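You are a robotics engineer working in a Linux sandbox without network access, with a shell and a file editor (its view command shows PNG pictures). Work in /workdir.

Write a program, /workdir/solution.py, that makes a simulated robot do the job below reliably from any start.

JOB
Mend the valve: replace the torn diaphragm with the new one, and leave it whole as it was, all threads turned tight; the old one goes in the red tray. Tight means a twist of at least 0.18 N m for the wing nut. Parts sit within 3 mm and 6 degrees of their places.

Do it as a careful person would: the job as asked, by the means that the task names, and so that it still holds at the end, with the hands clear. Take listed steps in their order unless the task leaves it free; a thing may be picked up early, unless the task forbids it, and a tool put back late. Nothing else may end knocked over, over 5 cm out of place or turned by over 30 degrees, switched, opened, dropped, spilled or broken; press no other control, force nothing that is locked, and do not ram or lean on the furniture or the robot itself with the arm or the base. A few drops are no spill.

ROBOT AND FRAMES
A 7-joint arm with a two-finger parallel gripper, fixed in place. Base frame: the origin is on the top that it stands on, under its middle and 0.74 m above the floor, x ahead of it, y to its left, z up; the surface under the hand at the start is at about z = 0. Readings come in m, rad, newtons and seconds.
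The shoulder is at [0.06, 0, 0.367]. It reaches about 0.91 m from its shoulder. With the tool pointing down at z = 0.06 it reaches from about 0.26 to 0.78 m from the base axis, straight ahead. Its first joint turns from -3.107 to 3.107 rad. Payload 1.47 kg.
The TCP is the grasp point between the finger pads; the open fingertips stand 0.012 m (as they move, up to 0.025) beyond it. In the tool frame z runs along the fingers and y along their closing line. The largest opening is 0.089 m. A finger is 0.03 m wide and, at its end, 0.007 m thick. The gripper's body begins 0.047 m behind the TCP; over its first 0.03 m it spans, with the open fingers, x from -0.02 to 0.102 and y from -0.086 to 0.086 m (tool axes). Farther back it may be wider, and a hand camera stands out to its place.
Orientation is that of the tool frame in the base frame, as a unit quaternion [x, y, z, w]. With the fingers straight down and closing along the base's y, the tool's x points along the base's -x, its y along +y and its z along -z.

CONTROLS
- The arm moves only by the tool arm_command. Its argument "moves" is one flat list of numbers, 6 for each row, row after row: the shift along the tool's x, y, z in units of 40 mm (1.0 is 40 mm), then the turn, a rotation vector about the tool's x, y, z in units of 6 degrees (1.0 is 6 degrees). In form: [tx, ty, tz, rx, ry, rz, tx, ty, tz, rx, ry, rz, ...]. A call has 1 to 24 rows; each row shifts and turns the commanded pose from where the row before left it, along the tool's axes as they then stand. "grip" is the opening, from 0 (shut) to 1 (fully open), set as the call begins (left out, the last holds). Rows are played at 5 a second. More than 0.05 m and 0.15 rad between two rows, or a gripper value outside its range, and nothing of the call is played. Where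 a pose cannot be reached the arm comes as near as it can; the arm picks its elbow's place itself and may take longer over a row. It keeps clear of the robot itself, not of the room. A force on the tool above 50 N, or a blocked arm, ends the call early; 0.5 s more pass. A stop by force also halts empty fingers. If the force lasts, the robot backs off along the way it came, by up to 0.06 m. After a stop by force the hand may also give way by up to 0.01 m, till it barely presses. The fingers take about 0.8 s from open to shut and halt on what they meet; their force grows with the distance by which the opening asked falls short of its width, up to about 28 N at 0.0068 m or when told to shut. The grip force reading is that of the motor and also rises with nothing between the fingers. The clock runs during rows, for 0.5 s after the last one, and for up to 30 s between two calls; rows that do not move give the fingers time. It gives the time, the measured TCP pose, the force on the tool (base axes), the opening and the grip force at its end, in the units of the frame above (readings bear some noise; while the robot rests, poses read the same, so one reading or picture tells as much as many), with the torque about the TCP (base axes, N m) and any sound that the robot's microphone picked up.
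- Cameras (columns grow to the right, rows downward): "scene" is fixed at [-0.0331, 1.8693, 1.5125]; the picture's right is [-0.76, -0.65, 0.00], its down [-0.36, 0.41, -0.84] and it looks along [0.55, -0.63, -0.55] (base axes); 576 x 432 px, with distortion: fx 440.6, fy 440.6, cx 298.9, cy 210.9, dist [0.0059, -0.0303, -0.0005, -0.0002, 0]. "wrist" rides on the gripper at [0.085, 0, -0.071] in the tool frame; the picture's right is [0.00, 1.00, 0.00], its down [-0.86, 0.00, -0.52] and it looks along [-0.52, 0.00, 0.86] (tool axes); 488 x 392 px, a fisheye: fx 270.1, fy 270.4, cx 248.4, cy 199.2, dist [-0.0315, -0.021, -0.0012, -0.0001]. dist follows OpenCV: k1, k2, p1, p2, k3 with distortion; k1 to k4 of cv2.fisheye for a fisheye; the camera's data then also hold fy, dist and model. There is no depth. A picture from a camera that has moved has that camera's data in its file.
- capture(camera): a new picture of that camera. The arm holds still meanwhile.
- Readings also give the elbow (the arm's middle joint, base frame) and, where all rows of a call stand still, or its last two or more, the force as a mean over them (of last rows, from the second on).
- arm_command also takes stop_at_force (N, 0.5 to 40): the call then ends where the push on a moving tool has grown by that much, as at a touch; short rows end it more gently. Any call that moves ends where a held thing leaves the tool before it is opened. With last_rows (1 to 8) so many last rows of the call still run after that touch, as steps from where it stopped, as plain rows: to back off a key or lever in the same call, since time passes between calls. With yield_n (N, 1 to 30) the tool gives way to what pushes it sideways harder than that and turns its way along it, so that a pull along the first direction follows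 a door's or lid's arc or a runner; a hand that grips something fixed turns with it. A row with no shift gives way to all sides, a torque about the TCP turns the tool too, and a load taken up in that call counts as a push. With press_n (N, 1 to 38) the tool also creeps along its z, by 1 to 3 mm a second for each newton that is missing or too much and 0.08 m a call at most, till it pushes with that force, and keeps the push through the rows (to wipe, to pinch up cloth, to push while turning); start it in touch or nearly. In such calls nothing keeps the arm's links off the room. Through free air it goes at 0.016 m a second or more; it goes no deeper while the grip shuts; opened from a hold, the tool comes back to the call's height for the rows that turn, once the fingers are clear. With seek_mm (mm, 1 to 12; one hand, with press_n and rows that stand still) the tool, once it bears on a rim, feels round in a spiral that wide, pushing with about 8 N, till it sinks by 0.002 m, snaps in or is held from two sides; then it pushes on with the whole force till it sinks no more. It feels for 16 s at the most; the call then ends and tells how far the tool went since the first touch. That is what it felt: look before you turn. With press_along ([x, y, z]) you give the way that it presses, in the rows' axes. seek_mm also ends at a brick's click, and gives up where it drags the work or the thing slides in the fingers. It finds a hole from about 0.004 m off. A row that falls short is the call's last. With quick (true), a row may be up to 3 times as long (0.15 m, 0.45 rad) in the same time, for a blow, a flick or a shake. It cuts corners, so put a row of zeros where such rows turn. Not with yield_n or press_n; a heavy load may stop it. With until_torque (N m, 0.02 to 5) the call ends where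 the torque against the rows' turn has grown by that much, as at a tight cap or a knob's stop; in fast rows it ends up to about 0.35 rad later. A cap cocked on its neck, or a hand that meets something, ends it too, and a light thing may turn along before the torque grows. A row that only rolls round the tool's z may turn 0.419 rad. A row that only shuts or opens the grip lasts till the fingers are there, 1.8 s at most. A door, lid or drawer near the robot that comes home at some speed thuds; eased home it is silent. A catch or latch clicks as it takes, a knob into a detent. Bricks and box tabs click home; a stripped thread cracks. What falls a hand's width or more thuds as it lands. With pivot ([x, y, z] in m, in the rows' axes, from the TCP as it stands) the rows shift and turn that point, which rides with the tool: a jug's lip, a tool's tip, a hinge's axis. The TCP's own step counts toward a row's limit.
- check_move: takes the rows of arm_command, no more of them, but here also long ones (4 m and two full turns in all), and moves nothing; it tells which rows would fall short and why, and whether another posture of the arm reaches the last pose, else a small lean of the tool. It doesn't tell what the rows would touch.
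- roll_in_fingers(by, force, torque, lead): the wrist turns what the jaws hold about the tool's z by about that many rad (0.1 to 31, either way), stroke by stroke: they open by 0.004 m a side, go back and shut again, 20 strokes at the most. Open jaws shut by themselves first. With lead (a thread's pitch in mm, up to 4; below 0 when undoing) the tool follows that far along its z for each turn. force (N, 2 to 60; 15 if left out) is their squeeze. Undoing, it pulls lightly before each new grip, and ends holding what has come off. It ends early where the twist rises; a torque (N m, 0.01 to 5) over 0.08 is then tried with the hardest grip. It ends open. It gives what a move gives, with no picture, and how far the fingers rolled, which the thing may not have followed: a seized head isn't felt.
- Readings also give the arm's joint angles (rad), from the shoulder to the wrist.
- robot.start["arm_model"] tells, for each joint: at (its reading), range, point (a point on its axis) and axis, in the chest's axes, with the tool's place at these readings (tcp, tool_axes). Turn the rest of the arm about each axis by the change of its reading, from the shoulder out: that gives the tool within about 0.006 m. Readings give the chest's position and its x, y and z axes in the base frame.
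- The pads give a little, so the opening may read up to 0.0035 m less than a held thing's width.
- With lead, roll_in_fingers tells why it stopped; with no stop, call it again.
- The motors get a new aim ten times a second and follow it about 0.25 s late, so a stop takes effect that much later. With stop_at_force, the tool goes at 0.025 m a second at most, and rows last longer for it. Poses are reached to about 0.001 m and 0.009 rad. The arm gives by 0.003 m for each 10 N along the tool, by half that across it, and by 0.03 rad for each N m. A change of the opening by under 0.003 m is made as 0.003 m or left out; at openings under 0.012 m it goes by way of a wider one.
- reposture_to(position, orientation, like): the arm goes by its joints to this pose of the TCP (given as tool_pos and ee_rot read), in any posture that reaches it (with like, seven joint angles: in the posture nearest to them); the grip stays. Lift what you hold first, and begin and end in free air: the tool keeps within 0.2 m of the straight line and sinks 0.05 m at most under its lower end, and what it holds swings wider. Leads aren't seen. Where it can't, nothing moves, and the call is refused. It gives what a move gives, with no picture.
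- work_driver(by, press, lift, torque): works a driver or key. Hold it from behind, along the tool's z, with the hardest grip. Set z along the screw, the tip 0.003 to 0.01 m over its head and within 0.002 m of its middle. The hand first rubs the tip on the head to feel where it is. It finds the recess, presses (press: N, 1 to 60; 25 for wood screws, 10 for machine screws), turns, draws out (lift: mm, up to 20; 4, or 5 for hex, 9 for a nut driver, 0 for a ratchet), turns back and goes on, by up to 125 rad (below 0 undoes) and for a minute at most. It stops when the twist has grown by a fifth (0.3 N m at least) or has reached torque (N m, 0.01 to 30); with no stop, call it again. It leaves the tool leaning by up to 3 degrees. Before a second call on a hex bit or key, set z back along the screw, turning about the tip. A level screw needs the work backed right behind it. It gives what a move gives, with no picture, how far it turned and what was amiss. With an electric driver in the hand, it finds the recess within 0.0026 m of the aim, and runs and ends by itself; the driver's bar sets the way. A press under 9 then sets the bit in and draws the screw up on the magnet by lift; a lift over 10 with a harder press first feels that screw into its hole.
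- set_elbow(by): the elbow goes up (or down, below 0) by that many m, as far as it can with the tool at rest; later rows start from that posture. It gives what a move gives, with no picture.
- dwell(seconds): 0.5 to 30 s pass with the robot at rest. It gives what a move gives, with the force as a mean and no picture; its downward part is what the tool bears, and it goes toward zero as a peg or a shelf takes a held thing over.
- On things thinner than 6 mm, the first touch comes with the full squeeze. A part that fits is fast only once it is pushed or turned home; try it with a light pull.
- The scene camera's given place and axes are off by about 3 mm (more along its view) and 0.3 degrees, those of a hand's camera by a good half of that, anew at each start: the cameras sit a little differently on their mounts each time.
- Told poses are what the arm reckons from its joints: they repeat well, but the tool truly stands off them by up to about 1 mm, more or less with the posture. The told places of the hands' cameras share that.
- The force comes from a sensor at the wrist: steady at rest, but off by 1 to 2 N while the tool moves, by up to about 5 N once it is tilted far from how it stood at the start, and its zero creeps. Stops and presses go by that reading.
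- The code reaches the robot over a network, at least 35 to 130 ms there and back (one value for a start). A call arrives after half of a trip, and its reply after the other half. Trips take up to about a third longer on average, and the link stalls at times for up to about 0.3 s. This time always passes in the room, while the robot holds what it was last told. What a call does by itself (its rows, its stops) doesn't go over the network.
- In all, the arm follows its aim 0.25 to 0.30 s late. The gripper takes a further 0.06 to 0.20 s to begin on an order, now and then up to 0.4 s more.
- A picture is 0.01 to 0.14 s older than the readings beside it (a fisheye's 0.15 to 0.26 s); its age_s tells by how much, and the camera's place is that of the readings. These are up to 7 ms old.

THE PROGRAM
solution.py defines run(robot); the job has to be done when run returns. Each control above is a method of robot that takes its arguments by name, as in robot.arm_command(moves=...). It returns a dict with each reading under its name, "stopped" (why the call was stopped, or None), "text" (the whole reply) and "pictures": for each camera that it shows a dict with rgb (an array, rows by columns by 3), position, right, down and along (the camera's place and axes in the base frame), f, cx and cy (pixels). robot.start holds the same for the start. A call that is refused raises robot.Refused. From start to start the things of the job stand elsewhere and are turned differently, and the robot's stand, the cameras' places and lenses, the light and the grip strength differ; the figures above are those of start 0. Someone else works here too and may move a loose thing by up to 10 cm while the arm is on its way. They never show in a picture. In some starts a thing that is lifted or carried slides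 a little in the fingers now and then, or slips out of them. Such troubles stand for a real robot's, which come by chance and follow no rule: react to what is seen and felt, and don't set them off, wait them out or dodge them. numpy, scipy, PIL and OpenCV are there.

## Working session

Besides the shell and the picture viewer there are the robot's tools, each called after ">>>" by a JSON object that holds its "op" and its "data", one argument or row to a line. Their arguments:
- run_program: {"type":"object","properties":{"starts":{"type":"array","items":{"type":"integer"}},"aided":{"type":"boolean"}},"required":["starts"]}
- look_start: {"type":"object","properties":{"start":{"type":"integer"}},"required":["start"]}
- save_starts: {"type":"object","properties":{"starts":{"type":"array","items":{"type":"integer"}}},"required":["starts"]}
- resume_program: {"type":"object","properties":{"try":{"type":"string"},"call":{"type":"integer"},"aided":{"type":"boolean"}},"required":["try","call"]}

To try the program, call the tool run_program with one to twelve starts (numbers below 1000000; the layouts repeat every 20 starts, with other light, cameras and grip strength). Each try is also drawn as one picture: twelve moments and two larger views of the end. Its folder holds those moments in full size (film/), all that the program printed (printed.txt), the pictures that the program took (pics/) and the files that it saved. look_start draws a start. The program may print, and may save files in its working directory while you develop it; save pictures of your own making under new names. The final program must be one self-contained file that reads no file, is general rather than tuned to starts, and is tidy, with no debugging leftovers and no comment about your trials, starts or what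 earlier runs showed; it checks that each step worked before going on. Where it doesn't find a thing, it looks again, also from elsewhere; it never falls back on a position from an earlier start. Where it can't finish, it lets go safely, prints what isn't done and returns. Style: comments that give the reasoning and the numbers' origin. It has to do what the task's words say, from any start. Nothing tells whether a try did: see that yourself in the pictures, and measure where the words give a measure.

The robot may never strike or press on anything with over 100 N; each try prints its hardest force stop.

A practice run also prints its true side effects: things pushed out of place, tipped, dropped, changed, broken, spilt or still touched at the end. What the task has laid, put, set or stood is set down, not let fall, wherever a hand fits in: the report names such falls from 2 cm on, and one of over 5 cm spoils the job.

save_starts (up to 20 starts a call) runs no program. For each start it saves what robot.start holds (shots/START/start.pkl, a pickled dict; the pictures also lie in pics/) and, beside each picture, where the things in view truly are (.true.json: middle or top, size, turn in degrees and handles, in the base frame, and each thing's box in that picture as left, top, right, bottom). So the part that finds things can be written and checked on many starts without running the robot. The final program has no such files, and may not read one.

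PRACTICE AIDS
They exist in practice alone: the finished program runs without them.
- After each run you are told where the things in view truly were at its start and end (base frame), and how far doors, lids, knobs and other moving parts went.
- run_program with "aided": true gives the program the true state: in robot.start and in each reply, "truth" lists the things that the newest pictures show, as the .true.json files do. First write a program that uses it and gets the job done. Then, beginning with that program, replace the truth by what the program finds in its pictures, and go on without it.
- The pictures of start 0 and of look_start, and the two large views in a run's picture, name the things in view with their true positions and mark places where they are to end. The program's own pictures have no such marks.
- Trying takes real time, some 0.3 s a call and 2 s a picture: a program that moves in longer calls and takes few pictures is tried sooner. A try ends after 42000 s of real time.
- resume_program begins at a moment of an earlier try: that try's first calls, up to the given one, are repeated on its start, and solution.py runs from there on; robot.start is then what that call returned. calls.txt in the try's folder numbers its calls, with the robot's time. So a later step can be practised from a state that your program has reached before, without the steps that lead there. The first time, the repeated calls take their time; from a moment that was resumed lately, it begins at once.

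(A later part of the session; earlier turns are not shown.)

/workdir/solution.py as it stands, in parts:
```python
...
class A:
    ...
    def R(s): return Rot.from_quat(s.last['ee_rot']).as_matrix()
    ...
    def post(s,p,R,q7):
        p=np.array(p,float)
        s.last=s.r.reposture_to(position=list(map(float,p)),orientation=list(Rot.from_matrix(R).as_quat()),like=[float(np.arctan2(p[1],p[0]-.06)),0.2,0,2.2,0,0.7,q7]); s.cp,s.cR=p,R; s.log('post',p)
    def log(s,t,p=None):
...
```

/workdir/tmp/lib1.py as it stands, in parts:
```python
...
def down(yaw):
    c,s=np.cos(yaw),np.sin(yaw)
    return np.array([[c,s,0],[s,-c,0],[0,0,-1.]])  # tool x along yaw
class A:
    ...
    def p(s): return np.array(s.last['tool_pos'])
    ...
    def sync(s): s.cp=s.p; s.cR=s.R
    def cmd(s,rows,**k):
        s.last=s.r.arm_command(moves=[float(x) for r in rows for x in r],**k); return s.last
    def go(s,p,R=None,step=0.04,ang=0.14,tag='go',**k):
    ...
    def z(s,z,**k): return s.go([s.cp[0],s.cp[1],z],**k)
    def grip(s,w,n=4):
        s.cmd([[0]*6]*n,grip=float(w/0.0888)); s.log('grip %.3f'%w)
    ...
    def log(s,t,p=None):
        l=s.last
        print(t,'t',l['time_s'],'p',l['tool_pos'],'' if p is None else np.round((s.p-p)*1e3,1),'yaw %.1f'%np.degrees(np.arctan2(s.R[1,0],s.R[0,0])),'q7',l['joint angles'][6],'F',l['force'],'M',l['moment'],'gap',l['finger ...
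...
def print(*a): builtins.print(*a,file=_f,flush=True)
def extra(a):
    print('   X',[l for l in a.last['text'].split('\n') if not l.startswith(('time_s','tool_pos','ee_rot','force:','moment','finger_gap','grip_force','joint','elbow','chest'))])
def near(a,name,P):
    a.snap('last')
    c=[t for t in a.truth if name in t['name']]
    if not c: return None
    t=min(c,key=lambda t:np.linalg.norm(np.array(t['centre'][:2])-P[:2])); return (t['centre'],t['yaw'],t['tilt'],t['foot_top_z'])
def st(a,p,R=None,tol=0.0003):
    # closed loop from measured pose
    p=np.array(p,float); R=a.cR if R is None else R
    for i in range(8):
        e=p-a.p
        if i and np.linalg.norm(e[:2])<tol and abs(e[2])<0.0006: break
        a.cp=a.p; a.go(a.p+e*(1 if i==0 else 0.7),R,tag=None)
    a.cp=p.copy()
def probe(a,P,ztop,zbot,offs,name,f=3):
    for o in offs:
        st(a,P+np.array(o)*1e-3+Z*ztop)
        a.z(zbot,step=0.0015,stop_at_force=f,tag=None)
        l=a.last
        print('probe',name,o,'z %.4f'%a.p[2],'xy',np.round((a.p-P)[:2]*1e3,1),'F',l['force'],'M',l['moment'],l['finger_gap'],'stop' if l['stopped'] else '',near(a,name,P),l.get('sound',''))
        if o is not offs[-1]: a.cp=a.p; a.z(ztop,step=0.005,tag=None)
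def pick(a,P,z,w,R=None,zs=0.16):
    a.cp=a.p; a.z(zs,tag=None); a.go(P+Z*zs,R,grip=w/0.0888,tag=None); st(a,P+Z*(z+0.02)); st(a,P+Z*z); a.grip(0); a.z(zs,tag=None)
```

```bash
cd /workdir; D=$(ls -d runs/* | tail -1); cat $D/log.txt | cut -c1-190 | sed 's/yaw.*F \[/F [/' | grep -v "^go"; tail -n1 $D/calls.txt
```

```text
grip 0.000 t 613.2 p [0.3388, -0.079, 0.0376]  F [-0.2, 0.2, 1.8] M [-0.02, -0.1, 0.0] gap 0.0083 27.6   
   T new diaphragm [0.5, -0.044, 0.135] [0.026, 0.026, 0.018] -169.0 0 [0.126, 0.144] {}
probe new [-0.  0.  0.] z 0.0787 xy [0.3 0.3] F [-0.9, 0.1, 0.2] M [-0.04, -0.11, -0.01] 0.0083 stop ([0.501, -0.044, 0.054], -169.0, 0, [0.045, 0.063]) 
probe new [-0.2147  0.9767  0.    ] z 0.0788 xy [-0.7  1. ] F [-0.8, -0.7, 0.2] M [0.02, -0.13, 0.0] 0.0083 stop ([0.5, -0.044, 0.054], -169.0, 0, [0.045, 0.063]) 
probe new [-0.4295  1.9533  0.    ] z 0.0838 xy [0.2 2.4] F [-0.8, -0.1, -0.3] M [0.01, -0.13, 0.01] 0.0083 stop ([0.501, -0.042, 0.059], -169.0, 0, [0.05, 0.068]) 
probe new [-0.6442  2.93    0.    ] z 0.0834 xy [-0.7  2.8] F [-0.7, 0.1, -0.2] M [0.01, -0.15, 0.0] 0.0083 stop ([0.5, -0.042, 0.059], -169.0, 1, [0.05, 0.068]) 
probe new [-1.465  -0.3221  0.    ] z 0.0788 xy [-1.4 -0.5] F [-0.7, 0.0, -0.4] M [-0.03, -0.12, -0.01] 0.0083 stop ([0.5, -0.045, 0.054], -169.0, 0, [0.045, 0.063]) 
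probe new [-2.4417 -0.5368  0.    ] z 0.0786 xy [-2.1 -0.5] F [-0.5, 0.2, 0.1] M [-0.05, -0.1, -0.01] 0.0083 stop ([0.499, -0.045, 0.054], -169.0, 0, [0.045, 0.063]) 
probe new [-0.  0.  0.] z 0.0787 xy [-0.3  0. ] F [-0.9, -0.1, -0.1] M [-0.01, -0.16, -0.01] 0.0083 stop ([0.501, -0.045, 0.054], -170.0, 0, [0.045, 0.063]) 
grip 0.030 t 672.7 p [0.5007, -0.0447, 0.0786]  F [-0.8, 0.1, -0.4] M [-0.02, -0.15, -0.01] gap 0.0302 0.1   
   T new diaphragm [0.501, -0.045, 0.054] [0.026, 0.026, 0.018] -170.0 0 [0.045, 0.063] {}
grip 0.000 t 694.2 p [0.4, 0.1895, 0.0392]  F [-0.6, 0.1, -0.4] M [-0.01, -0.11, 0.0] gap 0.0079 27.6   
   T valve plunger [0.501, -0.044, 0.136] [0.008, 0.008, 0.03] -168.0 0 [0.121, 0.151] {}
probe plunger [-0.  0.  0.] z 0.0937 xy [0.3 0.1] F [-1.2, 0.3, 0.1] M [-0.05, -0.14, 0.0] 0.0079 stop ([0.501, -0.045, 0.07], -168.0, 0, [0.055, 0.085]) 
probe plunger [-0.2147  0.9767  0.    ] z 0.1001 xy [0.2 1.2] F [-0.7, 0.0, 0.0] M [-0.04, -0.12, -0.01] 0.0079 stop ([0.501, -0.043, 0.076], -168.0, 0, [0.061, 0.091]) 
probe plunger [-0.4295  1.9533  0.    ] z 0.0994 xy [0.  1.6] F [-0.9, 0.1, -0.4] M [-0.02, -0.15, 0.0] 0.0079 stop ([0.501, -0.043, 0.075], -167.0, 0, [0.06, 0.09]) 
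probe plunger [-0.9767 -0.2147  0.    ] z 0.0939 xy [-0.4 -0.1] F [-0.6, 0.4, -0.4] M [-0.06, -0.12, -0.01] 0.0079 stop ([0.501, -0.045, 0.07], -167.0, 0, [0.055, 0.085]) 
probe plunger [-1.9533 -0.4295  0.    ] z 0.0937 xy [-2.1 -0.4] F [-0.7, 0.0, -0.4] M [-0.03, -0.16, 0.0] 0.0079 stop ([0.499, -0.045, 0.07], -167.0, 0, [0.055, 0.085]) 
probe plunger [-0.  0.  0.] z 0.0985 xy [ 0.6 -0.2] F [-0.7, 0.2, -0.6] M [-0.02, -0.13, 0.0] 0.0079 stop ([0.502, -0.045, 0.075], -167.0, 0, [0.06, 0.09]) 
grip 0.025 t 744.8 p [0.5016, -0.0449, 0.0985]  F [-0.6, 0.3, -0.5] M [-0.04, -0.13, 0.0] gap 0.0248 0.1   
   T new diaphragm [0.501, -0.045, 0.054] [0.026, 0.026, 0.018] -171.0 0 [0.045, 0.063] {}
   T valve plunger [0.501, -0.045, 0.07] [0.008, 0.008, 0.03] -166.0 0 [0.055, 0.085] {}
grip 0.000 t 765.3 p [0.3512, 0.1212, 0.067]  F [-0.7, 0.2, -0.9] M [-0.03, -0.13, 0.01] gap 0.0148 27.7   
   T valve bonnet [0.502, -0.044, 0.157] [0.042, 0.042, 0.068] -168.0 0 [0.123, 0.191] {}
probe bonnet [-0.  0.  0.] z 0.1119 xy [ 0.2 -0.7] F [-0.9, 0.1, -0.1] M [-0.05, -0.17, 0.0] 0.0148 stop ([0.501, -0.045, 0.079], -168.0, 0, [0.045, 0.113]) 
probe bonnet [-0.2147  0.9767  0.    ] z 0.1123 xy [-0.8  0.5] F [-0.3, -0.3, -0.3] M [-0.06, -0.13, 0.01] 0.0148 stop ([0.5, -0.044, 0.079], -168.0, 0, [0.045, 0.113]) 
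probe bonnet [-0.4295  1.9533  0.    ] z 0.1157 xy [-0.2  0.8] F [-0.2, -0.6, -0.7] M [-0.06, -0.1, 0.0] 0.0148 stop ([0.501, -0.043, 0.083], -168.0, 0, [0.049, 0.117]) 
probe bonnet [-0.6442  2.93    0.    ] z 0.1311 xy [0.1 3.3] F [-0.7, -0.2, 0.3] M [0.01, -0.12, -0.01] 0.0148 stop ([0.501, -0.041, 0.098], -168.0, 0, [0.064, 0.132]) 
probe bonnet [-0.9767 -0.2147  0.    ] z 0.1118 xy [-0.9 -0.3] F [-0.4, 0.3, -0.4] M [-0.06, -0.1, 0.01] 0.0148 stop ([0.5, -0.044, 0.079], -168.0, 0, [0.045, 0.113]) 
probe bonnet [-1.9533 -0.4295  0.    ] z 0.1122 xy [-1.7 -0.4] F [0.1, 0.0, -0.8] M [-0.04, -0.21, 0.0] 0.0148 stop ([0.499, -0.044, 0.079], -167.0, 0, [0.045, 0.113]) 
probe bonnet [-0.  0.  0.] z 0.1121 xy [-0.7 -0.2] F [-0.4, 0.2, -0.9] M [-0.02, -0.12, 0.0] 0.0148 stop ([0.5, -0.044, 0.079], -168.0, 0, [0.045, 0.113]) 
grip 0.035 t 866.3 p [0.5012, -0.0445, 0.1119]  F [-0.7, 0.1, -1.2] M [0.0, -0.14, 0.0] gap 0.0349 0.1   
   T valve bonnet [0.501, -0.044, 0.079] [0.042, 0.042, 0.068] -168.0 0 [0.045, 0.113] {}
grip 0.000 t 876.4 p [0.501, 0.1909, 0.0257]  F [-0.4, 0.5, -0.6] M [-0.05, -0.15, 0.0] gap 0.0338 28.1   
   T clamp bracket [0.502, -0.045, 0.138] [0.11, 0.034, 0.006] -168.0 0 [0.135, 0.141] {}
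probe bracket [-0.  0.  0.] z 0.0945 xy [0.3 0.3] F [-0.4, 0.1, -0.6] M [-0.02, -0.1, 0.0] 0.0338 stop ([0.502, -0.045, 0.072], -168.0, 0, [0.069, 0.075]) 
probe bracket [-0.2147  0.9767  0.    ] z 0.0945 xy [0.3 1.2] F [-0.5, 0.0, -0.8] M [0.01, -0.12, 0.0] 0.0338 stop ([0.502, -0.044, 0.072], -168.0, 0, [0.069, 0.075]) 
probe bracket [-0.4295  1.9533  0.    ] z 0.1096 xy [-0.3  1. ] F [-0.6, -1.0, -1.9] M [-0.01, -0.13, 0.03] 0.0338 stop ([0.501, -0.044, 0.087], -168.0, 0, [0.084, 0.09]) 
probe bracket [-0.9767 -0.2147  0.    ] z 0.0946 xy [-1.  0.] F [-0.7, 0.1, -0.6] M [-0.03, -0.19, 0.0] 0.0338 stop ([0.5, -0.045, 0.072], -168.0, 0, [0.069, 0.075]) 
probe bracket [-1.9533 -0.4295  0.    ] z 0.1087 xy [-1.4  0.1] F [0.6, 0.6, -1.9] M [-0.05, -0.16, 0.01] 0.0338 stop ([0.5, -0.045, 0.086], -168.0, 0, [0.083, 0.089]) 
probe bracket [-0.  0.  0.] z 0.0946 xy [0.5 0.2] F [-0.4, 0.2, -0.8] M [-0.01, -0.12, 0.0] 0.0338 stop ([0.502, -0.044, 0.072], -168.0, 0, [0.069, 0.075]) 
grip 0.047 t 974.3 p [0.5015, -0.0445, 0.0945]  F [-0.4, 0.2, -1.1] M [-0.03, -0.1, -0.01] gap 0.0464 0.0   
   T valve bonnet [0.501, -0.045, 0.079] [0.042, 0.042, 0.068] -168.0 0 [0.045, 0.113] {}
   T clamp bracket [0.502, -0.044, 0.072] [0.11, 0.034, 0.006] -168.0 0 [0.069, 0.075] {}
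725 975.5 s capture
```

```bash
cd /workdir
cat > tmp/m.py <<'E'
def run(robot):
    a=A(robot)
    for n,(N,P) in enumerate([(V+U*0.043,np.array([0.56,0.12,0])),(V-U*0.043,np.array([0.62,0.12,0]))]):
        pick(a,P,0.0262,0.03,down(np.radians(84)),zs=0.15)
        a.go(N+Z*0.15); y=np.radians(170); a.go(a.cp,down(y))
        probe(a,N,0.116,0.10,[W*0,W*1,W*2,U*1,U*2,W*0] if n==0 else [W*0],'nut')
        for k in range(16):
            if k: a.cmd([[0]*6]*3,grip=0)
            kw=dict(press_n=4) if n==0 else dict()
            dz=0 if n==0 else 0.4/40/15
            a.cmd([[0,0,dz,0,0,2.0]]*15,until_torque=0.1,**kw); a.sync(); a.log('turn %d'%k); print('    ',near(a,'nut',N))
            if a.last['stopped']: 
                extra(a)
                break
            a.cmd([[0]*6]*2,grip=0.036/0.0888)
            a.cmd([[0,0,0,0,0,-3.75]]*8); a.sync(); st(a,N+Z*a.p[2],down(y),tol=0.0006)
        for k in range(12):
            a.cmd([[0,0,0,0,0,0.5],[0]*6,[0]*6]); a.log('tight'); 
            if abs(a.last['moment'][2])>0.3: break
        print('    ',near(a,'nut',N),near(a,'body',N))
        a.grip(0.036); a.sync(); a.z(0.15); a.go(a.cp,down(np.radians(90)))
E
cat tmp/lib1.py tmp/m.py > solution.py
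```

```text
(no output)
```

>>> {"op": "resume_program", "data": {
  "try": "runs/013_start17",
  "call": 725,
  "aided": true
}}

```text
start 17: the program ran to its end; ended at 1284 s after 232 calls; force stops 0; side effects: none; picture: runs/014_start17/film.png
truly, at the start (base frame, m): fill valve body middle [0.501, -0.045, 0.043], turned -168.0 degrees; new diaphragm middle [0.312, -0.067, 0.013], turned -171.0 degrees; valve bonnet middle [0.501, -0.045, 0.079], turned -168.0 degrees; clamp bracket middle [0.501, -0.045, 0.072], turned -168.0 degrees; solenoid coil middle [0.5, -0.04, 0.09], turned -168.0 degrees; wing nut middle [0.543, -0.035, 0.083], turned -168.0 degrees; wing nut middle [0.459, -0.054, 0.083], turned -168.0 degrees; coil cap middle [0.501, -0.045, 0.112], turned -168.0 degrees; scrap top [0.29, -0.215, 0.004], turned 180.0 degrees; white spares tray middle [0.312, -0.067, 0.006], turned -171.0 degrees
truly, at the end (base frame, m): fill valve body middle [0.499, -0.044, 0.043], turned -168.0 degrees; valve bonnet middle [0.5, -0.044, 0.079], turned -169.0 degrees; clamp bracket middle [0.5, -0.045, 0.072], turned -168.0 degrees; solenoid coil middle [0.489, 0.124, 0.015], turned -168.0 degrees; wing nut middle [0.541, -0.035, 0.083], turned 148.0 degrees; coil cap middle [0.42, 0.12, 0.006], turned -168.0 degrees; torn diaphragm middle [0.29, -0.214, 0.013], turned -180.0 degrees; scrap top [0.29, -0.215, 0.004], turned 180.0 degrees; white spares tray middle [0.312, -0.067, 0.006], turned -171.0 degrees; grey work tray middle [0.798, -0.151, 0.008], turned 178.0 degrees; dishwasher sump middle [0.56, 0.06, -0.157], turned 0.0 degrees; red tray middle [0.29, -0.215, 0.013], turned 180.0 degrees; valve leaflet middle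 [0.53, -0.43, 0.133], turned 180.0 degrees
```

```bash
cd /workdir; D=$(ls -d runs/* | tail -1); cat $D/log.txt | sed 's/q7.*F \[/F [/' | grep -v "^go" | cut -c1-200 | awk '/^     \(/{printf "%s\n",$0;next}{printf "\n%s",$0}' | grep -v '^$'; tail -n1 $D/calls.txt
```

```text
grip 0.000 t 989.1 p [0.5601, 0.1199, 0.0263]  yaw 84.0 F [-0.6, 0.1, -0.7] M [0.0, -0.12, -0.01] gap 0.0122 27.9   
probe nut [-0.  0.  0.] z 0.1063 xy [-0.5  0.1] F [-0.8, -0.2, -0.6] M [-0.03, -0.09, -0.01] 0.0122 stop ([0.459, -0.054, 0.088], -9.0, 0, [0.08, 0.096]) 
probe nut [-0.2147  0.9767  0.    ] z 0.1108 xy [-0.9  0.6] F [-0.6, 0.3, -0.4] M [-0.05, -0.11, 0.01] 0.0122 stop ([0.458, -0.053, 0.092], -10.0, 1, [0.084, 0.101]) 
probe nut [-0.4295  1.9533  0.    ] z 0.1115 xy [-0.1  1. ] F [-0.8, 0.1, -0.5] M [-0.03, -0.15, 0.0] 0.0122 stop ([0.459, -0.053, 0.093], -10.0, 1, [0.085, 0.101]) 
probe nut [-0.9767 -0.2147  0.    ] z 0.1113 xy [-1.2 -0.7] F [-0.7, 0.3, -0.7] M [0.01, -0.13, 0.0] 0.0122 stop ([0.458, -0.055, 0.093], -10.0, 1, [0.085, 0.101]) 
probe nut [-1.9533 -0.4295  0.    ] z 0.1110 xy [-3.  -0.9] F [-0.5, 0.5, -0.2] M [-0.04, -0.1, 0.0] 0.0122 stop ([0.456, -0.055, 0.093], -9.0, 1, [0.084, 0.101]) 
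probe nut [-0.  0.  0.] z 0.1115 xy [ 0.2 -0.4] F [-0.5, 0.1, -0.5] M [-0.02, -0.1, 0.01] 0.0122 stop ([0.459, -0.054, 0.093], -9.0, 1, [0.085, 0.101]) 
turn 0 t 1047.9 p [0.46, -0.0549, 0.1115]  yaw -10.2 F [-1.6, -1.5, 3.5] M [-0.07, -0.08, 0.02] gap 0.0122 27.4        ([0.46, -0.055, 0.093], 171.0, 1, [0.085, 0.102])
turn 1 t 1060.7 p [0.4593, -0.0537, 0.1094]  yaw -10.3 F [-1.5, 0.8, 2.3] M [0.0, -0.1, 0.0] gap 0.0 21.3        ([0.477, -0.063, 0.079], 147.0, 134, [0.066, 0.093])
turn 2 t 1068.0 p [0.4581, -0.0541, 0.1092]  yaw 163.9 F [-0.7, 0.3, -0.4] M [-0.07, -0.09, 0.0] gap 0.0 22.6 stopped in row 2: the held thing left the tool; the commanded pose is        ([0.466, -0.121, 0.005], 38.0, 121, [-0.004, 0.015])
   X ['stopped in row 2: the held thing left the tool; the commanded pose is now the measured one']
tight t 1069.3 p [0.4583, -0.054, 0.1092]  yaw 160.7 F [-0.5, 0.2, -0.8] M [-0.03, -0.12, -0.01] gap 0.0 22.9   
tight t 1070.6 p [0.4583, -0.054, 0.1092]  yaw 157.7 F [-0.6, 0.1, -0.8] M [-0.01, -0.12, -0.01] gap 0.0 22.3   
tight t 1071.8 p [0.4584, -0.054, 0.1092]  yaw 154.6 F [-0.3, 0.2, -1.3] M [-0.02, -0.07, 0.01] gap 0.0 22.8   
tight t 1073.0 p [0.4584, -0.0541, 0.1092]  yaw 151.6 F [-0.5, 0.0, -1.0] M [0.0, -0.11, -0.01] gap 0.0 22.6   
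tight t 1074.2 p [0.4584, -0.0541, 0.1092]  yaw 148.5 F [-0.5, 0.1, -0.8] M [0.0, -0.09, 0.0] gap 0.0 22.7   
tight t 1075.5 p [0.4584, -0.0541, 0.1092]  yaw 145.8 F [-0.3, 0.0, -1.0] M [-0.01, -0.07, 0.0] gap 0.0 22.7   
tight t 1076.7 p [0.4584, -0.0541, 0.1092]  yaw 142.4 F [-0.3, 0.1, -0.9] M [-0.02, -0.07, 0.0] gap 0.0 22.7   
tight t 1077.9 p [0.4585, -0.0541, 0.1092]  yaw 139.8 F [-0.5, 0.2, -1.1] M [-0.04, -0.1, 0.01] gap 0.0 22.7   
tight t 1079.1 p [0.4584, -0.0541, 0.1092]  yaw 136.6 F [-0.2, 0.5, -1.2] M [-0.07, -0.07, 0.01] gap 0.0 23.0   
tight t 1080.3 p [0.4585, -0.0541, 0.1092]  yaw 133.8 F [-0.5, 0.3, -1.0] M [-0.04, -0.11, 0.01] gap 0.0 22.7   
tight t 1081.5 p [0.4585, -0.0542, 0.1092]  yaw 130.7 F [-0.4, 0.2, -0.7] M [-0.03, -0.09, 0.0] gap 0.0 22.8   
tight t 1082.7 p [0.4584, -0.0542, 0.1092]  yaw 127.7 F [-0.2, 0.4, -0.8] M [-0.06, -0.08, 0.0] gap 0.0 22.8        ([0.466, -0.121, 0.005], 38.0, 121, [-0.004, 0.015]) ([0.499, -0.044, 0.043], -168.0, 0, [0.0, 0.085])
grip 0.036 t 1084.8 p [0.4585, -0.0542, 0.1092]  yaw 127.7 F [-0.3, 0.5, -1.0] M [-0.07, -0.09, 0.01] gap 0.036 0.0   
grip 0.000 t 1105.6 p [0.62, 0.1197, 0.026]  yaw 83.8 F [-0.7, 0.3, -0.6] M [-0.05, -0.13, 0.01] gap 0.0122 27.6   
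probe nut [-0.  0.  0.] z 0.1101 xy [-0.7  0.5] F [-0.6, 0.4, -0.6] M [-0.06, -0.11, 0.0] 0.0122 stop ([0.542, -0.035, 0.092], -10.0, 0, [0.084, 0.1]) 
turn 0 t 1123.6 p [0.5426, -0.0355, 0.1106]  yaw -10.4 F [-2.0, -0.4, 1.8] M [-0.07, -0.03, -0.01] gap 0.0122 27.5        ([0.543, -0.036, 0.093], 170.0, 1, [0.084, 0.101])
turn 1 t 1135.3 p [0.5395, -0.0354, 0.1093]  yaw -10.3 F [-6.8, 0.1, 1.1] M [-0.02, 0.07, 0.03] gap 0.0115 27.9        ([0.541, -0.035, 0.087], 8.0, 0, [0.079, 0.095])
turn 2 t 1147.0 p [0.539, -0.0354, 0.1093]  yaw -10.6 F [-6.4, -0.1, 0.9] M [0.02, 0.1, 0.01] gap 0.0115 27.6        ([0.541, -0.036, 0.087], -172.0, 0, [0.079, 0.095])
turn 3 t 1157.6 p [0.5389, -0.0353, 0.1096]  yaw -10.6 F [-10.0, 1.4, 4.1] M [-0.02, 0.12, 0.03] gap 0.0115 27.5        ([0.541, -0.036, 0.087], 7.0, 0, [0.079, 0.095])
turn 4 t 1170.4 p [0.5389, -0.0351, 0.1121]  yaw -10.1 F [-11.4, 0.7, 7.9] M [-0.03, 0.02, 0.02] gap 0.0029 24.5        ([0.541, -0.036, 0.086], 170.0, 0, [0.078, 0.094])
turn 5 t 1181.7 p [0.5387, -0.0352, 0.1118]  yaw -9.9 F [-8.2, 0.7, 5.3] M [0.01, 0.03, 0.01] gap 0.0029 24.8        ([0.541, -0.036, 0.086], -10.0, 0, [0.078, 0.094])
turn 6 t 1193.9 p [0.5387, -0.0352, 0.1111]  yaw -10.6 F [-9.8, -0.4, 6.5] M [-0.04, -0.07, 0.02] gap 0.0029 25.1        ([0.541, -0.036, 0.085], 170.0, 0, [0.077, 0.093])
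turn 7 t 1206.5 p [0.5397, -0.0351, 0.1107]  yaw -10.0 F [-7.1, 1.0, 3.2] M [0.03, 0.14, 0.02] gap 0.0029 25.1        ([0.541, -0.035, 0.085], -10.0, 0, [0.077, 0.093])
turn 8 t 1217.3 p [0.5384, -0.035, 0.1108]  yaw -10.1 F [-9.9, 0.8, 5.7] M [-0.01, 0.02, 0.01] gap 0.0029 25.1        ([0.541, -0.035, 0.085], 170.0, 0, [0.077, 0.093])
turn 9 t 1229.5 p [0.5393, -0.035, 0.1101]  yaw -10.4 F [-9.0, 1.7, 3.7] M [0.03, -0.07, 0.01] gap 0.0029 25.3        ([0.541, -0.035, 0.084], -10.0, 0, [0.076, 0.092])
turn 10 t 1239.9 p [0.5395, -0.0351, 0.1096]  yaw -10.2 F [-6.6, 2.7, 0.5] M [0.1, -0.08, 0.04] gap 0.0029 24.7        ([0.541, -0.035, 0.084], 170.0, 0, [0.076, 0.092])
turn 11 t 1252.7 p [0.5394, -0.0348, 0.1098]  yaw -10.4 F [-8.0, -0.5, 2.9] M [-0.05, -0.07, 0.02] gap 0.0029 24.9        ([0.541, -0.035, 0.083], -10.0, 0, [0.075, 0.091])
turn 12 t 1263.6 p [0.5397, -0.035, 0.1095]  yaw -0.7 F [-1.8, -0.4, -0.1] M [-0.04, -0.03, -0.11] gap 0.0029 25.6 stopped in row 15: the torque grew by the amount asked; the commanded        ([0.541, -0.035, 0.083], 179.0, 0, [0.075, 0.091])
   X ['stopped in row 15: the torque grew by the amount asked; the commanded pose is now the measured one']
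tight t 1264.9 p [0.5397, -0.0349, 0.1095]  yaw -3.3 F [-0.4, -0.4, -1.3] M [0.0, -0.17, 0.11] gap 0.0029 25.3   
tight t 1266.2 p [0.5397, -0.0349, 0.1095]  yaw -6.3 F [0.1, 0.1, -1.0] M [0.05, -0.1, 0.11] gap 0.0029 24.7   
tight t 1267.5 p [0.5397, -0.0348, 0.1095]  yaw -9.1 F [-0.8, 0.5, -0.8] M [0.01, -0.1, 0.12] gap 0.0029 24.8   
tight t 1268.7 p [0.5396, -0.0348, 0.1095]  yaw -11.8 F [0.0, -0.1, -1.1] M [0.04, -0.1, 0.15] gap 0.0029 24.7   
tight t 1269.9 p [0.5398, -0.0346, 0.1095]  yaw -15.1 F [-0.7, 0.8, -1.0] M [-0.01, -0.26, 0.18] gap 0.0032 25.3   
tight t 1271.1 p [0.5398, -0.0345, 0.1095]  yaw -18.1 F [0.4, 0.5, -1.2] M [0.05, 0.09, 0.19] gap 0.0032 25.0   
tight t 1272.3 p [0.5398, -0.0345, 0.1095]  yaw -21.0 F [0.3, -0.1, -1.5] M [-0.01, -0.07, 0.19] gap 0.0032 24.6   
tight t 1273.6 p [0.5399, -0.0344, 0.1095]  yaw -24.0 F [-0.8, -0.2, -0.3] M [0.03, -0.08, 0.28] gap 0.0032 25.6   
tight t 1274.8 p [0.54, -0.0344, 0.1095]  yaw -26.9 F [0.1, 0.1, -0.7] M [0.08, 0.06, 0.27] gap 0.0032 25.0   
tight t 1276.0 p [0.54, -0.0343, 0.1095]  yaw -29.8 F [0.2, 2.3, -1.1] M [0.03, -0.05, 0.24] gap 0.0032 25.2   
tight t 1277.2 p [0.54, -0.0342, 0.1095]  yaw -32.6 F [0.5, 2.9, -1.1] M [0.11, 0.0, 0.31] gap 0.0032 25.2        ([0.541, -0.035, 0.083], 148.0, 0, [0.075, 0.091]) ([0.499, -0.044, 0.043], -168.0, 0, [0.0, 0.085])
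grip 0.036 t 1279.2 p [0.5398, -0.0348, 0.1094]  yaw -33.2 F [-0.3, -0.1, -1.2] M [0.02, -0.07, -0.01] gap 0.036 0.0   
957 1284.1 s arm_command
```

```bash
cd /workdir
mkdir -p src; cat > src/b_vision.py <<'E'


# --------------------------------------------------------------------------
# Geometry
# --------------------------------------------------------------------------

def about_z(angle):
    c, s = np.cos(angle), np.sin(angle)
    return np.array([[c, -s, 0.0], [s, c, 0.0], [0.0, 0.0, 1.0]])


def wrap(angle, period=2 * np.pi):
    return (angle + period / 2) % period - period / 2


def unit(v):
    return v / np.maximum(np.linalg.norm(v, axis=-1, keepdims=True), 1e-12)


class Solid:
    """A box, or a cylinder about its own z, placed in some frame (m)."""

    def __init__(self, is_round, middle, half, axes=np.eye(3), paint=None):
        self.is_round, self.paint = is_round, paint
        self.middle, self.half, self.axes = np.array(middle, float), np.array(half, float), axes

    def moved(self, turn, shift):
        return Solid(self.is_round, turn @ self.middle + shift, self.half, turn @ self.axes, self.paint)

    def outline(self, eye, spacing):
        """Points on the edges that may show from the eye, with their tangents."""
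        eye = (eye - self.middle) @ self.axes
        points, tangents = [], []

        def line(start, end):
            count = max(2, int(np.linalg.norm(end - start) / spacing))
            points.append(start + np.outer((np.arange(count) + 0.5) / count, end - start))
            tangents.append(np.tile(unit(end - start), (count, 1)))

        if self.is_round:
            radius, height = self.half[0], self.half[2]
            angle = np.linspace(0, 2 * np.pi, max(12, int(2 * np.pi * radius / spacing)), endpoint=False)
            c, s = np.cos(angle), np.sin(angle)
            for end in (-height, height):
                points.append(np.column_stack([radius * c, radius * s, 0 * c + end]))
                tangents.append(np.column_stack([-s, c, 0 * c]))
            spread = np.arccos(min(1.0, radius / max(np.hypot(eye[0], eye[1]), 1e-9)))
            for side in np.arctan2(eye[1], eye[0]) + np.array([-spread, spread]):
                foot = np.array([radius * np.cos(side), radius * np.sin(side), -height])
                line(foot, foot * [1, 1, -1])
        else:
            for along in range(3):
                for a, b in ((1, 1), (1, -1), (-1, 1), (-1, -1)):
                    start = self.half * np.roll([-1, a, b], along)
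                    line(start, start * np.roll([-1, 1, 1], along))
        return np.vstack(points) @ self.axes.T + self.middle, np.vstack(tangents) @ self.axes.T

    def entry(self, eye, rays, grow=0.0):
        """At what multiple of each ray from the eye the solid begins; inf where it is missed."""
        eye, rays, half = (eye - self.middle) @ self.axes, rays @ self.axes, self.half + grow
        rays = np.where(np.abs(rays) < 1e-12, 1e-12, rays)
        one, other = (-half - eye) / rays, (half - eye) / rays
        near, far = np.minimum(one, other), np.maximum(one, other)
        if self.is_round:
            a, b = (rays[:, :2] ** 2).sum(1), rays[:, :2] @ eye[:2]
            square = b * b - a * (eye[:2] @ eye[:2] - half[0] ** 2)
            root = np.sqrt(np.maximum(square, 0.0))
            near[:, 0] = near[:, 1] = np.where(square > 0, (-b - root) / a, np.inf)
            far[:, 0] = far[:, 1] = (-b + root) / a
        near, far = near.max(1), far.min(1)
        return np.where((near < far) & (far > 0), near, np.inf)


def box(x0, x1, y0, y1, z0, z1, paint=None):
    """A box between the given faces (mm)."""
    low, high = np.array([x0, y0, z0]) * MM, np.array([x1, y1, z1]) * MM
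    return Solid(False, (low + high) / 2, np.abs(high - low) / 2, paint=paint)


def post(diameter, z0, z1, paint=None, x=0.0):
    """An upright cylinder (mm)."""
    half = np.array([diameter, diameter, z1 - z0]) * MM / 2
    return Solid(True, np.array([x, 0, (z0 + z1) / 2]) * MM, half, paint=paint)


def pipe(diameter, y0, y1, z, paint=None):
    """A cylinder that lies along y (mm)."""
    half = np.array([diameter, diameter, abs(y1 - y0)]) * MM / 2
    axes = np.array([[1.0, 0, 0], [0, 0, 1], [0, -1, 0]])
    return Solid(True, np.array([0, (y0 + y1) / 2, z]) * MM, half, axes, paint)


def placed(solids, turn, shift):
    return [solid.moved(turn, shift) for solid in solids]


def tip_depth(gap):
    """How far the fingertips stand beyond the TCP; found by touching the bench at these openings."""
    return np.interp(gap, np.array([0, 13, 27, 40, 53, 70, 89]) * MM,
                     np.array([24.5, 25, 25, 24.1, 22.4, 18.6, 12.2]) * MM)


def finger_solids(gap):
    """Both fingers in the tool frame: the 30 x 7 mm ends, and the wider linkage behind them."""
    tip, inner = tip_depth(gap) / MM, gap / MM / 2
    solids = []
    for side in (-1, 1):
        solids.append(box(-15, 15, side * inner, side * (inner + 7), tip - 60, tip))
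        solids.append(box(-15, 15, side * inner, side * (inner + 13), tip - 60, tip - 17))
        solids.append(box(-20, 20, side * inner, side * (inner + 45), tip - 90, tip - 42))
    return solids


# --------------------------------------------------------------------------
# Pictures
# --------------------------------------------------------------------------

class View:
    """A wrist picture, with the camera's place corrected by the calibration of its mount."""

    def __init__(self, picture, gap, mount):
        self.picture, self.gap = picture, gap
        told = np.column_stack([picture['right'], picture['down'], picture['along']])
        # The camera's axes are told to four decimals, so they also give the best tool pose.
        self.tool_axes = Rotation.from_matrix(told @ CAMERA_AXES.T).as_matrix()
        self.tool = np.array(picture['position']) - self.tool_axes @ CAMERA_AT
        self.hand = placed(finger_solids(gap), self.tool_axes, self.tool)
        self.remount(mount)
        self.rgb = cv2.GaussianBlur(picture['rgb'].astype(np.float32), (0, 0), 0.7)

    def remount(self, mount):
        """mount: the camera's shift and rotation vector from its nominal seat, in tool axes."""
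        self.eye = self.tool + self.tool_axes @ (CAMERA_AT + mount[:3])
        self.axes = self.tool_axes @ Rotation.from_rotvec(mount[3:6]).as_matrix() @ CAMERA_AXES

    def project(self, points):
        lens = self.picture
        local = (points - self.eye) @ self.axes
        off = np.maximum(np.hypot(local[..., 0], local[..., 1]), 1e-12)
        angle = np.minimum(np.arctan2(off, local[..., 2]), 1.4)
        scale = angle * np.polyval([*lens['dist'][3::-1], 1.0], angle ** 2) / off
        return np.stack([lens['cx'] + lens['f'] * scale * local[..., 0],
                         lens['cy'] + lens['fy'] * scale * local[..., 1]], -1)

    def rays(self, pixels):
        lens = self.picture
        flat = (np.asarray(pixels, float) - [lens['cx'], lens['cy']]) / [lens['f'], lens['fy']]
        bent = np.maximum(np.linalg.norm(flat, axis=-1, keepdims=True), 1e-12)
        angle = bent
        for _ in range(6):
            angle = bent / np.polyval([*lens['dist'][3::-1], 1.0], np.minimum(angle, 1.4) ** 2)
        return np.concatenate([flat / bent * np.sin(angle), np.cos(angle)], -1) @ self.axes.T

    def on_level(self, pixels, z):
        rays = self.rays(pixels)
        return self.eye + rays * (z - self.eye[2]) / np.minimum(rays[..., 2:], -1e-6)

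    def shows(self, points, fingers=2 * MM):
        """Which points lie in the picture, clear of its dark corners, the hand's body and the fingers."""
        pixels = self.project(points)
        height, width = self.rgb.shape[:2]
        clear = (pixels > 6).all(1) & (pixels[:, 0] < width - 6) & (pixels[:, 1] < height - 50)
        clear &= np.linalg.norm(pixels - [width / 2, height / 2], axis=1) < 0.51 * width
        for solid in self.hand:
            clear &= solid.entry(self.eye, points - self.eye, fingers) > 1
        return clear

    def sample(self, pixels, image=None):
        image = self.rgb if image is None else image
        flat = np.asarray(pixels, np.float32).reshape(-1, 2)
        # cv2.remap wants a map of fewer than 32767 rows and columns.
        padded = np.zeros((-(-max(len(flat), 1) // 1024) * 1024, 2), np.float32)
        padded[:len(flat)] = flat
        values = cv2.remap(image, padded.reshape(-1, 1024, 2), None, cv2.INTER_LINEAR,
                           borderMode=cv2.BORDER_REPLICATE)
        return values.reshape(len(padded), -1)[:len(flat)].reshape(*np.shape(pixels)[:-1], -1)

    def edges(self, solids, others=(), spacing=1.5 * MM, fingers=2 * MM):
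        """The solids' visible edge points, and the edges' normals in the picture."""
        parts = [solid.outline(self.eye, spacing) for solid in solids]
        points, tangents = np.vstack([p[0] for p in parts]), np.vstack([p[1] for p in parts])
        seen = self.shows(points, fingers)
        for solid in [*solids, *others]:
            seen &= solid.entry(self.eye, points - self.eye, -0.05 * MM) > 1
        along = unit(self.project(points + 0.1 * MM * tangents) - self.project(points))
        return points[seen], along[seen, ::-1] * [1, -1], seen

    def snap_to_edges(self, points, normals, reach):
        """Where the picture's edge crosses each normal, within reach (px), and how sure that is."""
        steps = np.arange(-reach - 1.0, reach + 1.01, 0.5)
        start = self.project(points)
        line = start[:, None] + steps[None, :, None] * normals[:, None]
        side = normals[:, None, ::-1] * [1, -1]
        colour = sum(self.sample(line + k * side) for k in (-1, 0, 1)) / 3
        # The root of the grey level evens out edges in light and in shade.
        colour = np.sqrt(colour + 8)
        slope = np.linalg.norm(colour[:, 2:] - colour[:, :-2], axis=2)
        before, middle, after = slope[:, :-2], slope[:, 1:-1], slope[:, 2:]
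        steps = steps[2:-2]
        merit = np.where((middle >= before) & (middle > after), middle, 0.0)
        merit = np.sqrt(merit) * np.exp(-0.5 * (steps / (0.7 * reach)) ** 2)
        best = (np.arange(len(points)), merit.argmax(1))
        curve = np.minimum(before[best] - 2 * middle[best] + after[best], -1e-6)
        shift = steps[best[1]] + 0.5 * np.clip(0.5 * (before[best] - after[best]) / curve, -0.5, 0.5)
        sure = np.where(merit[best] > 0, np.clip((middle[best] - 0.15) / 0.6, 0, 1), 0.0)
        return start + shift[:, None] * normals, sure
E
cat > src/a_head.py <<'E'
import cv2
import numpy as np
from scipy.spatial.transform import Rotation

MM = 0.001
DEG = np.pi / 180
UP = np.array([0.0, 0.0, 1.0])

# The wrist camera's nominal seat in the tool frame (columns: right, down, along).
CAMERA_AT = np.array([0.085, 0.0, -0.071])
CAMERA_AXES = np.array([[0.0, -0.8552, -0.5183], [1.0, 0.0, 0.0], [0.0, -0.5183, 0.8552]])
E
cat > tmp/chk.py <<'E'
import pickle,glob,numpy as np
from scipy.spatial.transform import Rotation as Rot
A=[];B=[]
for f in glob.glob('runs/0*/[a-z]?.pkl'):
    d=pickle.load(open(f,'rb')); p=d['pic']; R=d['R']
    A.append(R.T@np.column_stack([p['right'],p['down'],p['along']])); B.append(R.T@(p['position']-d['p']))
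print(len(A)); print(np.mean(A,0).round(5),np.std(A,0).max(),np.mean(B,0).round(5),np.std(B,0))
for s in range(0,20,3):
    d=pickle.load(open(f'shots/{s}/start.pkl','rb')); p=d['pictures']['wrist']; R=Rot.from_quat(d['ee_rot']).as_matrix()
    print(s,(R.T@(p['position']-d['tool_pos'])).round(4),(R.T@p['along']).round(4),p['f'],p['cx'],p['cy'],p['dist'],p['rgb'].shape)
E
python3 tmp/chk.py
```

```text
81
[[-2.1000e-04 -8.5648e-01 -5.1618e-01]
 [ 1.0000e+00 -4.9000e-04  4.0000e-04]
 [-6.0000e-04 -5.1618e-01  8.5649e-01]] 0.0012695444156126346 [ 8.493e-02  9.000e-05 -7.137e-02] [0.00036091 0.0002669  0.0002563 ]
0 [ 0.0845  0.0001 -0.0712] [-5.183e-01 -8.000e-04  8.552e-01] 270.1 248.4 199.2 [-0.0315 -0.021  -0.0012 -0.0001] (392, 488, 3)
3 [ 0.0847 -0.0004 -0.0716] [-0.5175  0.      0.8556] 270.1 248.4 199.2 [-0.0315 -0.021  -0.0012 -0.0001] (392, 488, 3)
6 [ 0.0847 -0.0001 -0.0714] [-0.517  -0.0016  0.856 ] 270.1 248.4 199.2 [-0.0315 -0.021  -0.0012 -0.0001] (392, 488, 3)
9 [ 0.0851  0.0003 -0.0715] [-0.5174  0.001   0.8557] 270.1 248.4 199.2 [-0.0315 -0.021  -0.0012 -0.0001] (392, 488, 3)
12 [ 0.0849  0.0003 -0.0714] [-0.5171  0.0016  0.8559] 270.1 248.4 199.2 [-0.0315 -0.021  -0.0012 -0.0001] (392, 488, 3)
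15 [ 0.0853  0.0002 -0.0711] [-5.172e-01 -6.000e-04  8.559e-01] 270.1 248.4 199.2 [-0.0315 -0.021  -0.0012 -0.0001] (392, 488, 3)
18 [ 0.0853  0.0001 -0.0713] [-0.5181  0.001   0.8553] 270.1 248.4 199.2 [-0.0315 -0.021  -0.0012 -0.0001] (392, 488, 3)
```

```bash
cd /workdir; sed -i 's/^CAMERA_AT = .*/CAMERA_AT = np.array([0.085, 0.0, -0.0713])/; s/^CAMERA_AXES = .*/CAMERA_AXES = np.array([[0.0, -0.85648, -0.51618], [1.0, 0.0, 0.0], [0.0, -0.51618, 0.85648]])/' src/a_head.py
cat > tmp/dev.py <<'E'
import pickle,glob,sys
exec(open('/workdir/src/a_head.py').read()+open('/workdir/src/b_vision.py').read())
np.set_printoptions(precision=3,suppress=True,linewidth=200)
from scipy.optimize import least_squares
def draw(v,pts,sc=3,crop=None,col=(0,255,0),im=None):
    if im is None: im=cv2.resize(v.picture['rgb'][:,:,::-1].copy(),None,fx=sc,fy=sc,interpolation=cv2.INTER_CUBIC)
    for u in v.project(pts):
        cv2.circle(im,tuple(np.round((u+0.5)*sc-0.5).astype(int)),1,col,-1)
    return im
def tile(ims,cols,f):
    ims=list(ims)
    while len(ims)%cols: ims.append(ims[0]*0)
    cv2.imwrite(f,np.vstack([np.hstack(ims[i:i+cols]) for i in range(0,len(ims),cols)]))
E
cat > tmp/fitdims.py <<'E'
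exec(open('tmp/dev.py').read())
D=dict(px=75,py=55,pz=12,bd=42,bz=45,ro=33,ri=28,rz=49,ax=52,ay=9,az0=12,az1=22,pd=11,sd=5,sx=42.5,td=13,ty=-52,tz=28,kd=22,ky=48,kz=28,bnd=42,tube=15,cd=34,capd=24,bx=55,by=17,hole=17)
def model(d,st):
    m=[box(-d['px'],d['px'],-d['py'],d['py'],0,d['pz']),post(d['bd'],d['pz'],d['bz']),box(-d['ax'],d['ax'],-d['ay'],d['ay'],d['az0'],d['az1']),
       pipe(d['td'],-15,d['ty'],d['tz']),pipe(d['kd'],15,d['ky'],d['kz'])]
    for s in(-1,1): m+=[post(d['pd'],d['az1'],69,x=s*d['sx']),post(d['sd'],69,85,x=s*d['sx'])]
    occ=[]
    if st<=1: m+=[post(d['ro'],d['bz'],d['rz'])]
    if st==1: occ+=[post(16,45,63),post(9,45,85)]
    if st>=2: m+=[post(d['bnd'],45,69),post(d['tube'],69,113)]
    if st>=3: m+=[box(-d['bx'],d['bx'],-d['by'],d['by'],69,75)]
    if st>=4: occ+=[post(30,75,91,x=-43),post(30,75,91,x=43)]
    if st>=5: m+=[post(d['cd'],75,105)]; occ+=[box(-9,9,-28,0,78,100)]
    if st>=6: m+=[post(d['capd'],106,118)]
    return m,occ
S=[('011/a1',1,.008),('011/a2',1,.03),('011/b0',0,.008),('011/b3',0,0),('011/c0',0,.03),('010/b0',2,.089),('010/c0',1,.089),('010/c1',1,.089),('010/c2',1,.089),('009/d0',3,.053),('006/c0',4,.089),('006/c1',4,.089),('006/c2',4,.089),('006/a0',6,.044),('006/b0',5,.053),('007/a2',4,.039),('007/a3',4,.04),('013/a0',1,.03),('013/a2',2,.035),('013/a3',3,.046)]
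views=[(View(pickle.load(open('runs/%s_start17/%s.pkl'%tuple(n.split('/')),'rb'))['pic'],g,np.zeros(6)),st) for n,st,g in S]
keys=[k for k in D if k not in('ri','hole','az0')]
x=np.r_[0.501,-0.0447,np.radians(-167.6),np.zeros(6),[D[k] for k in keys]]
x0=x.copy()
def state(x): 
    d=dict(D); d.update(zip(keys,x[9:])); return d
def fixed_outline(sol,eye,ns):
    return sol.outline(eye,ns)
def build(x,v,st):
    m,occ=model(state(x),st); R=about_z(x[2]); t=np.r_[x[:2],0]
    return placed(m,R,t),placed(occ,R,t)
for it,reach in enumerate([7,6,5,4,3,3,2,2,2]):
    obs=[]
    for v,st in views:
        v.remount(x[3:9]); m,occ=build(x,v,st)
        for i,s in enumerate(m):
            P,N,seen=v.edges([s],[o for j,o in enumerate(m) if j!=i]+occ)
            if not len(P): continue
            q,w=v.snap_to_edges(P,N,reach)
            loc=(P-s.middle)@s.axes/s.half
            obs.append((v,st,i,loc,N,q,w))
    def res(x):
        out=[];last=None
        for v,st,i,loc,N,q,w in obs:
            if v is not last: v.remount(x[3:9]); m,_=build(x,v,st); last=v
            s=m[i]; P=(loc*s.half)@s.axes.T+s.middle
            out.append(((v.project(P)-q)*N).sum(1)*np.sqrt(w))
        return np.concatenate(out)
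    sc=np.r_[1e-3,1e-3,1e-2,[1e-3]*3,[2e-3]*3,np.ones(len(keys))]
    r=res(x); J=np.column_stack([(res(x+np.eye(len(x))[k]*sc[k]*0.01)-r)/0.01 for k in range(len(x))])
    dx=np.zeros(len(x)); pr=np.r_[0,0,0,[1.]*6,[.3]*len(keys)]
    for _ in range(5):
        e=r+J@dx; w=1/(1+(e/(0.25*reach))**2)
        dx=np.linalg.solve(J.T@(J*w[:,None])+np.diag(pr)+1e-6*np.eye(len(x)),-J.T@(w*r)-pr*(x-x0)/sc)
    x=x+dx*sc; print(it,len(r),np.median(abs(r)).round(3))
print(x[:2]*1e3,np.degrees(x[2]),x[3:9]*1e3); print({k:round(float(v),1) for k,v in state(x).items()})
ims=[]
for k in [3,4,8,5,13,9]:
    v,st=views[k]; v.remount(x[3:9]); m,occ=build(x,v,st); P,N,_=v.edges(m,occ,2*MM)
    im=draw(v,P); P,N,_=View.edges(type('F',(),dict(eye=v.eye,project=v.project,shows=lambda s,p,f:np.ones(len(p),bool)))(),v.hand[:2]+v.hand[3:5],spacing=2*MM); im=draw(v,P,im=im,col=(0,0,255))
    ims.append(im[240:900,410:1070])
tile(ims,3,'tmp/a.png')
E
time python3 tmp/fitdims.py
```

```text
0 20715 1.524
1 19873 0.641
2 19847 0.548
3 19845 0.496
4 19854 0.459
5 19931 0.453
6 19934 0.419
7 19926 0.413
8 19928 0.413
[500.828 -44.769] -167.44552417379543 [ 0.481 -0.53   0.034  0.338  3.039 -1.956]
{'px': 75.1, 'py': 54.8, 'pz': 14.3, 'bd': 43.8, 'bz': 46.1, 'ro': 27.5, 'ri': 28.0, 'rz': 49.6, 'ax': 54.3, 'ay': 11.8, 'az0': 12.0, 'az1': 20.6, 'pd': 11.5, 'sd': 4.6, 'sx': 43.0, 'td': 14.6, 'ty': -50.2, 'tz': 28.6, 'kd': 26.2, 'ky': 49.1, 'kz': 29.1, 'bnd': 42.0, 'tube': 14.9, 'cd': 33.4, 'capd': 24.0, 'bx': 55.2, 'by': 17.0, 'hole': 17.0}
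real	0m10.052s
user	0m10.225s
sys	0m0.318s
```

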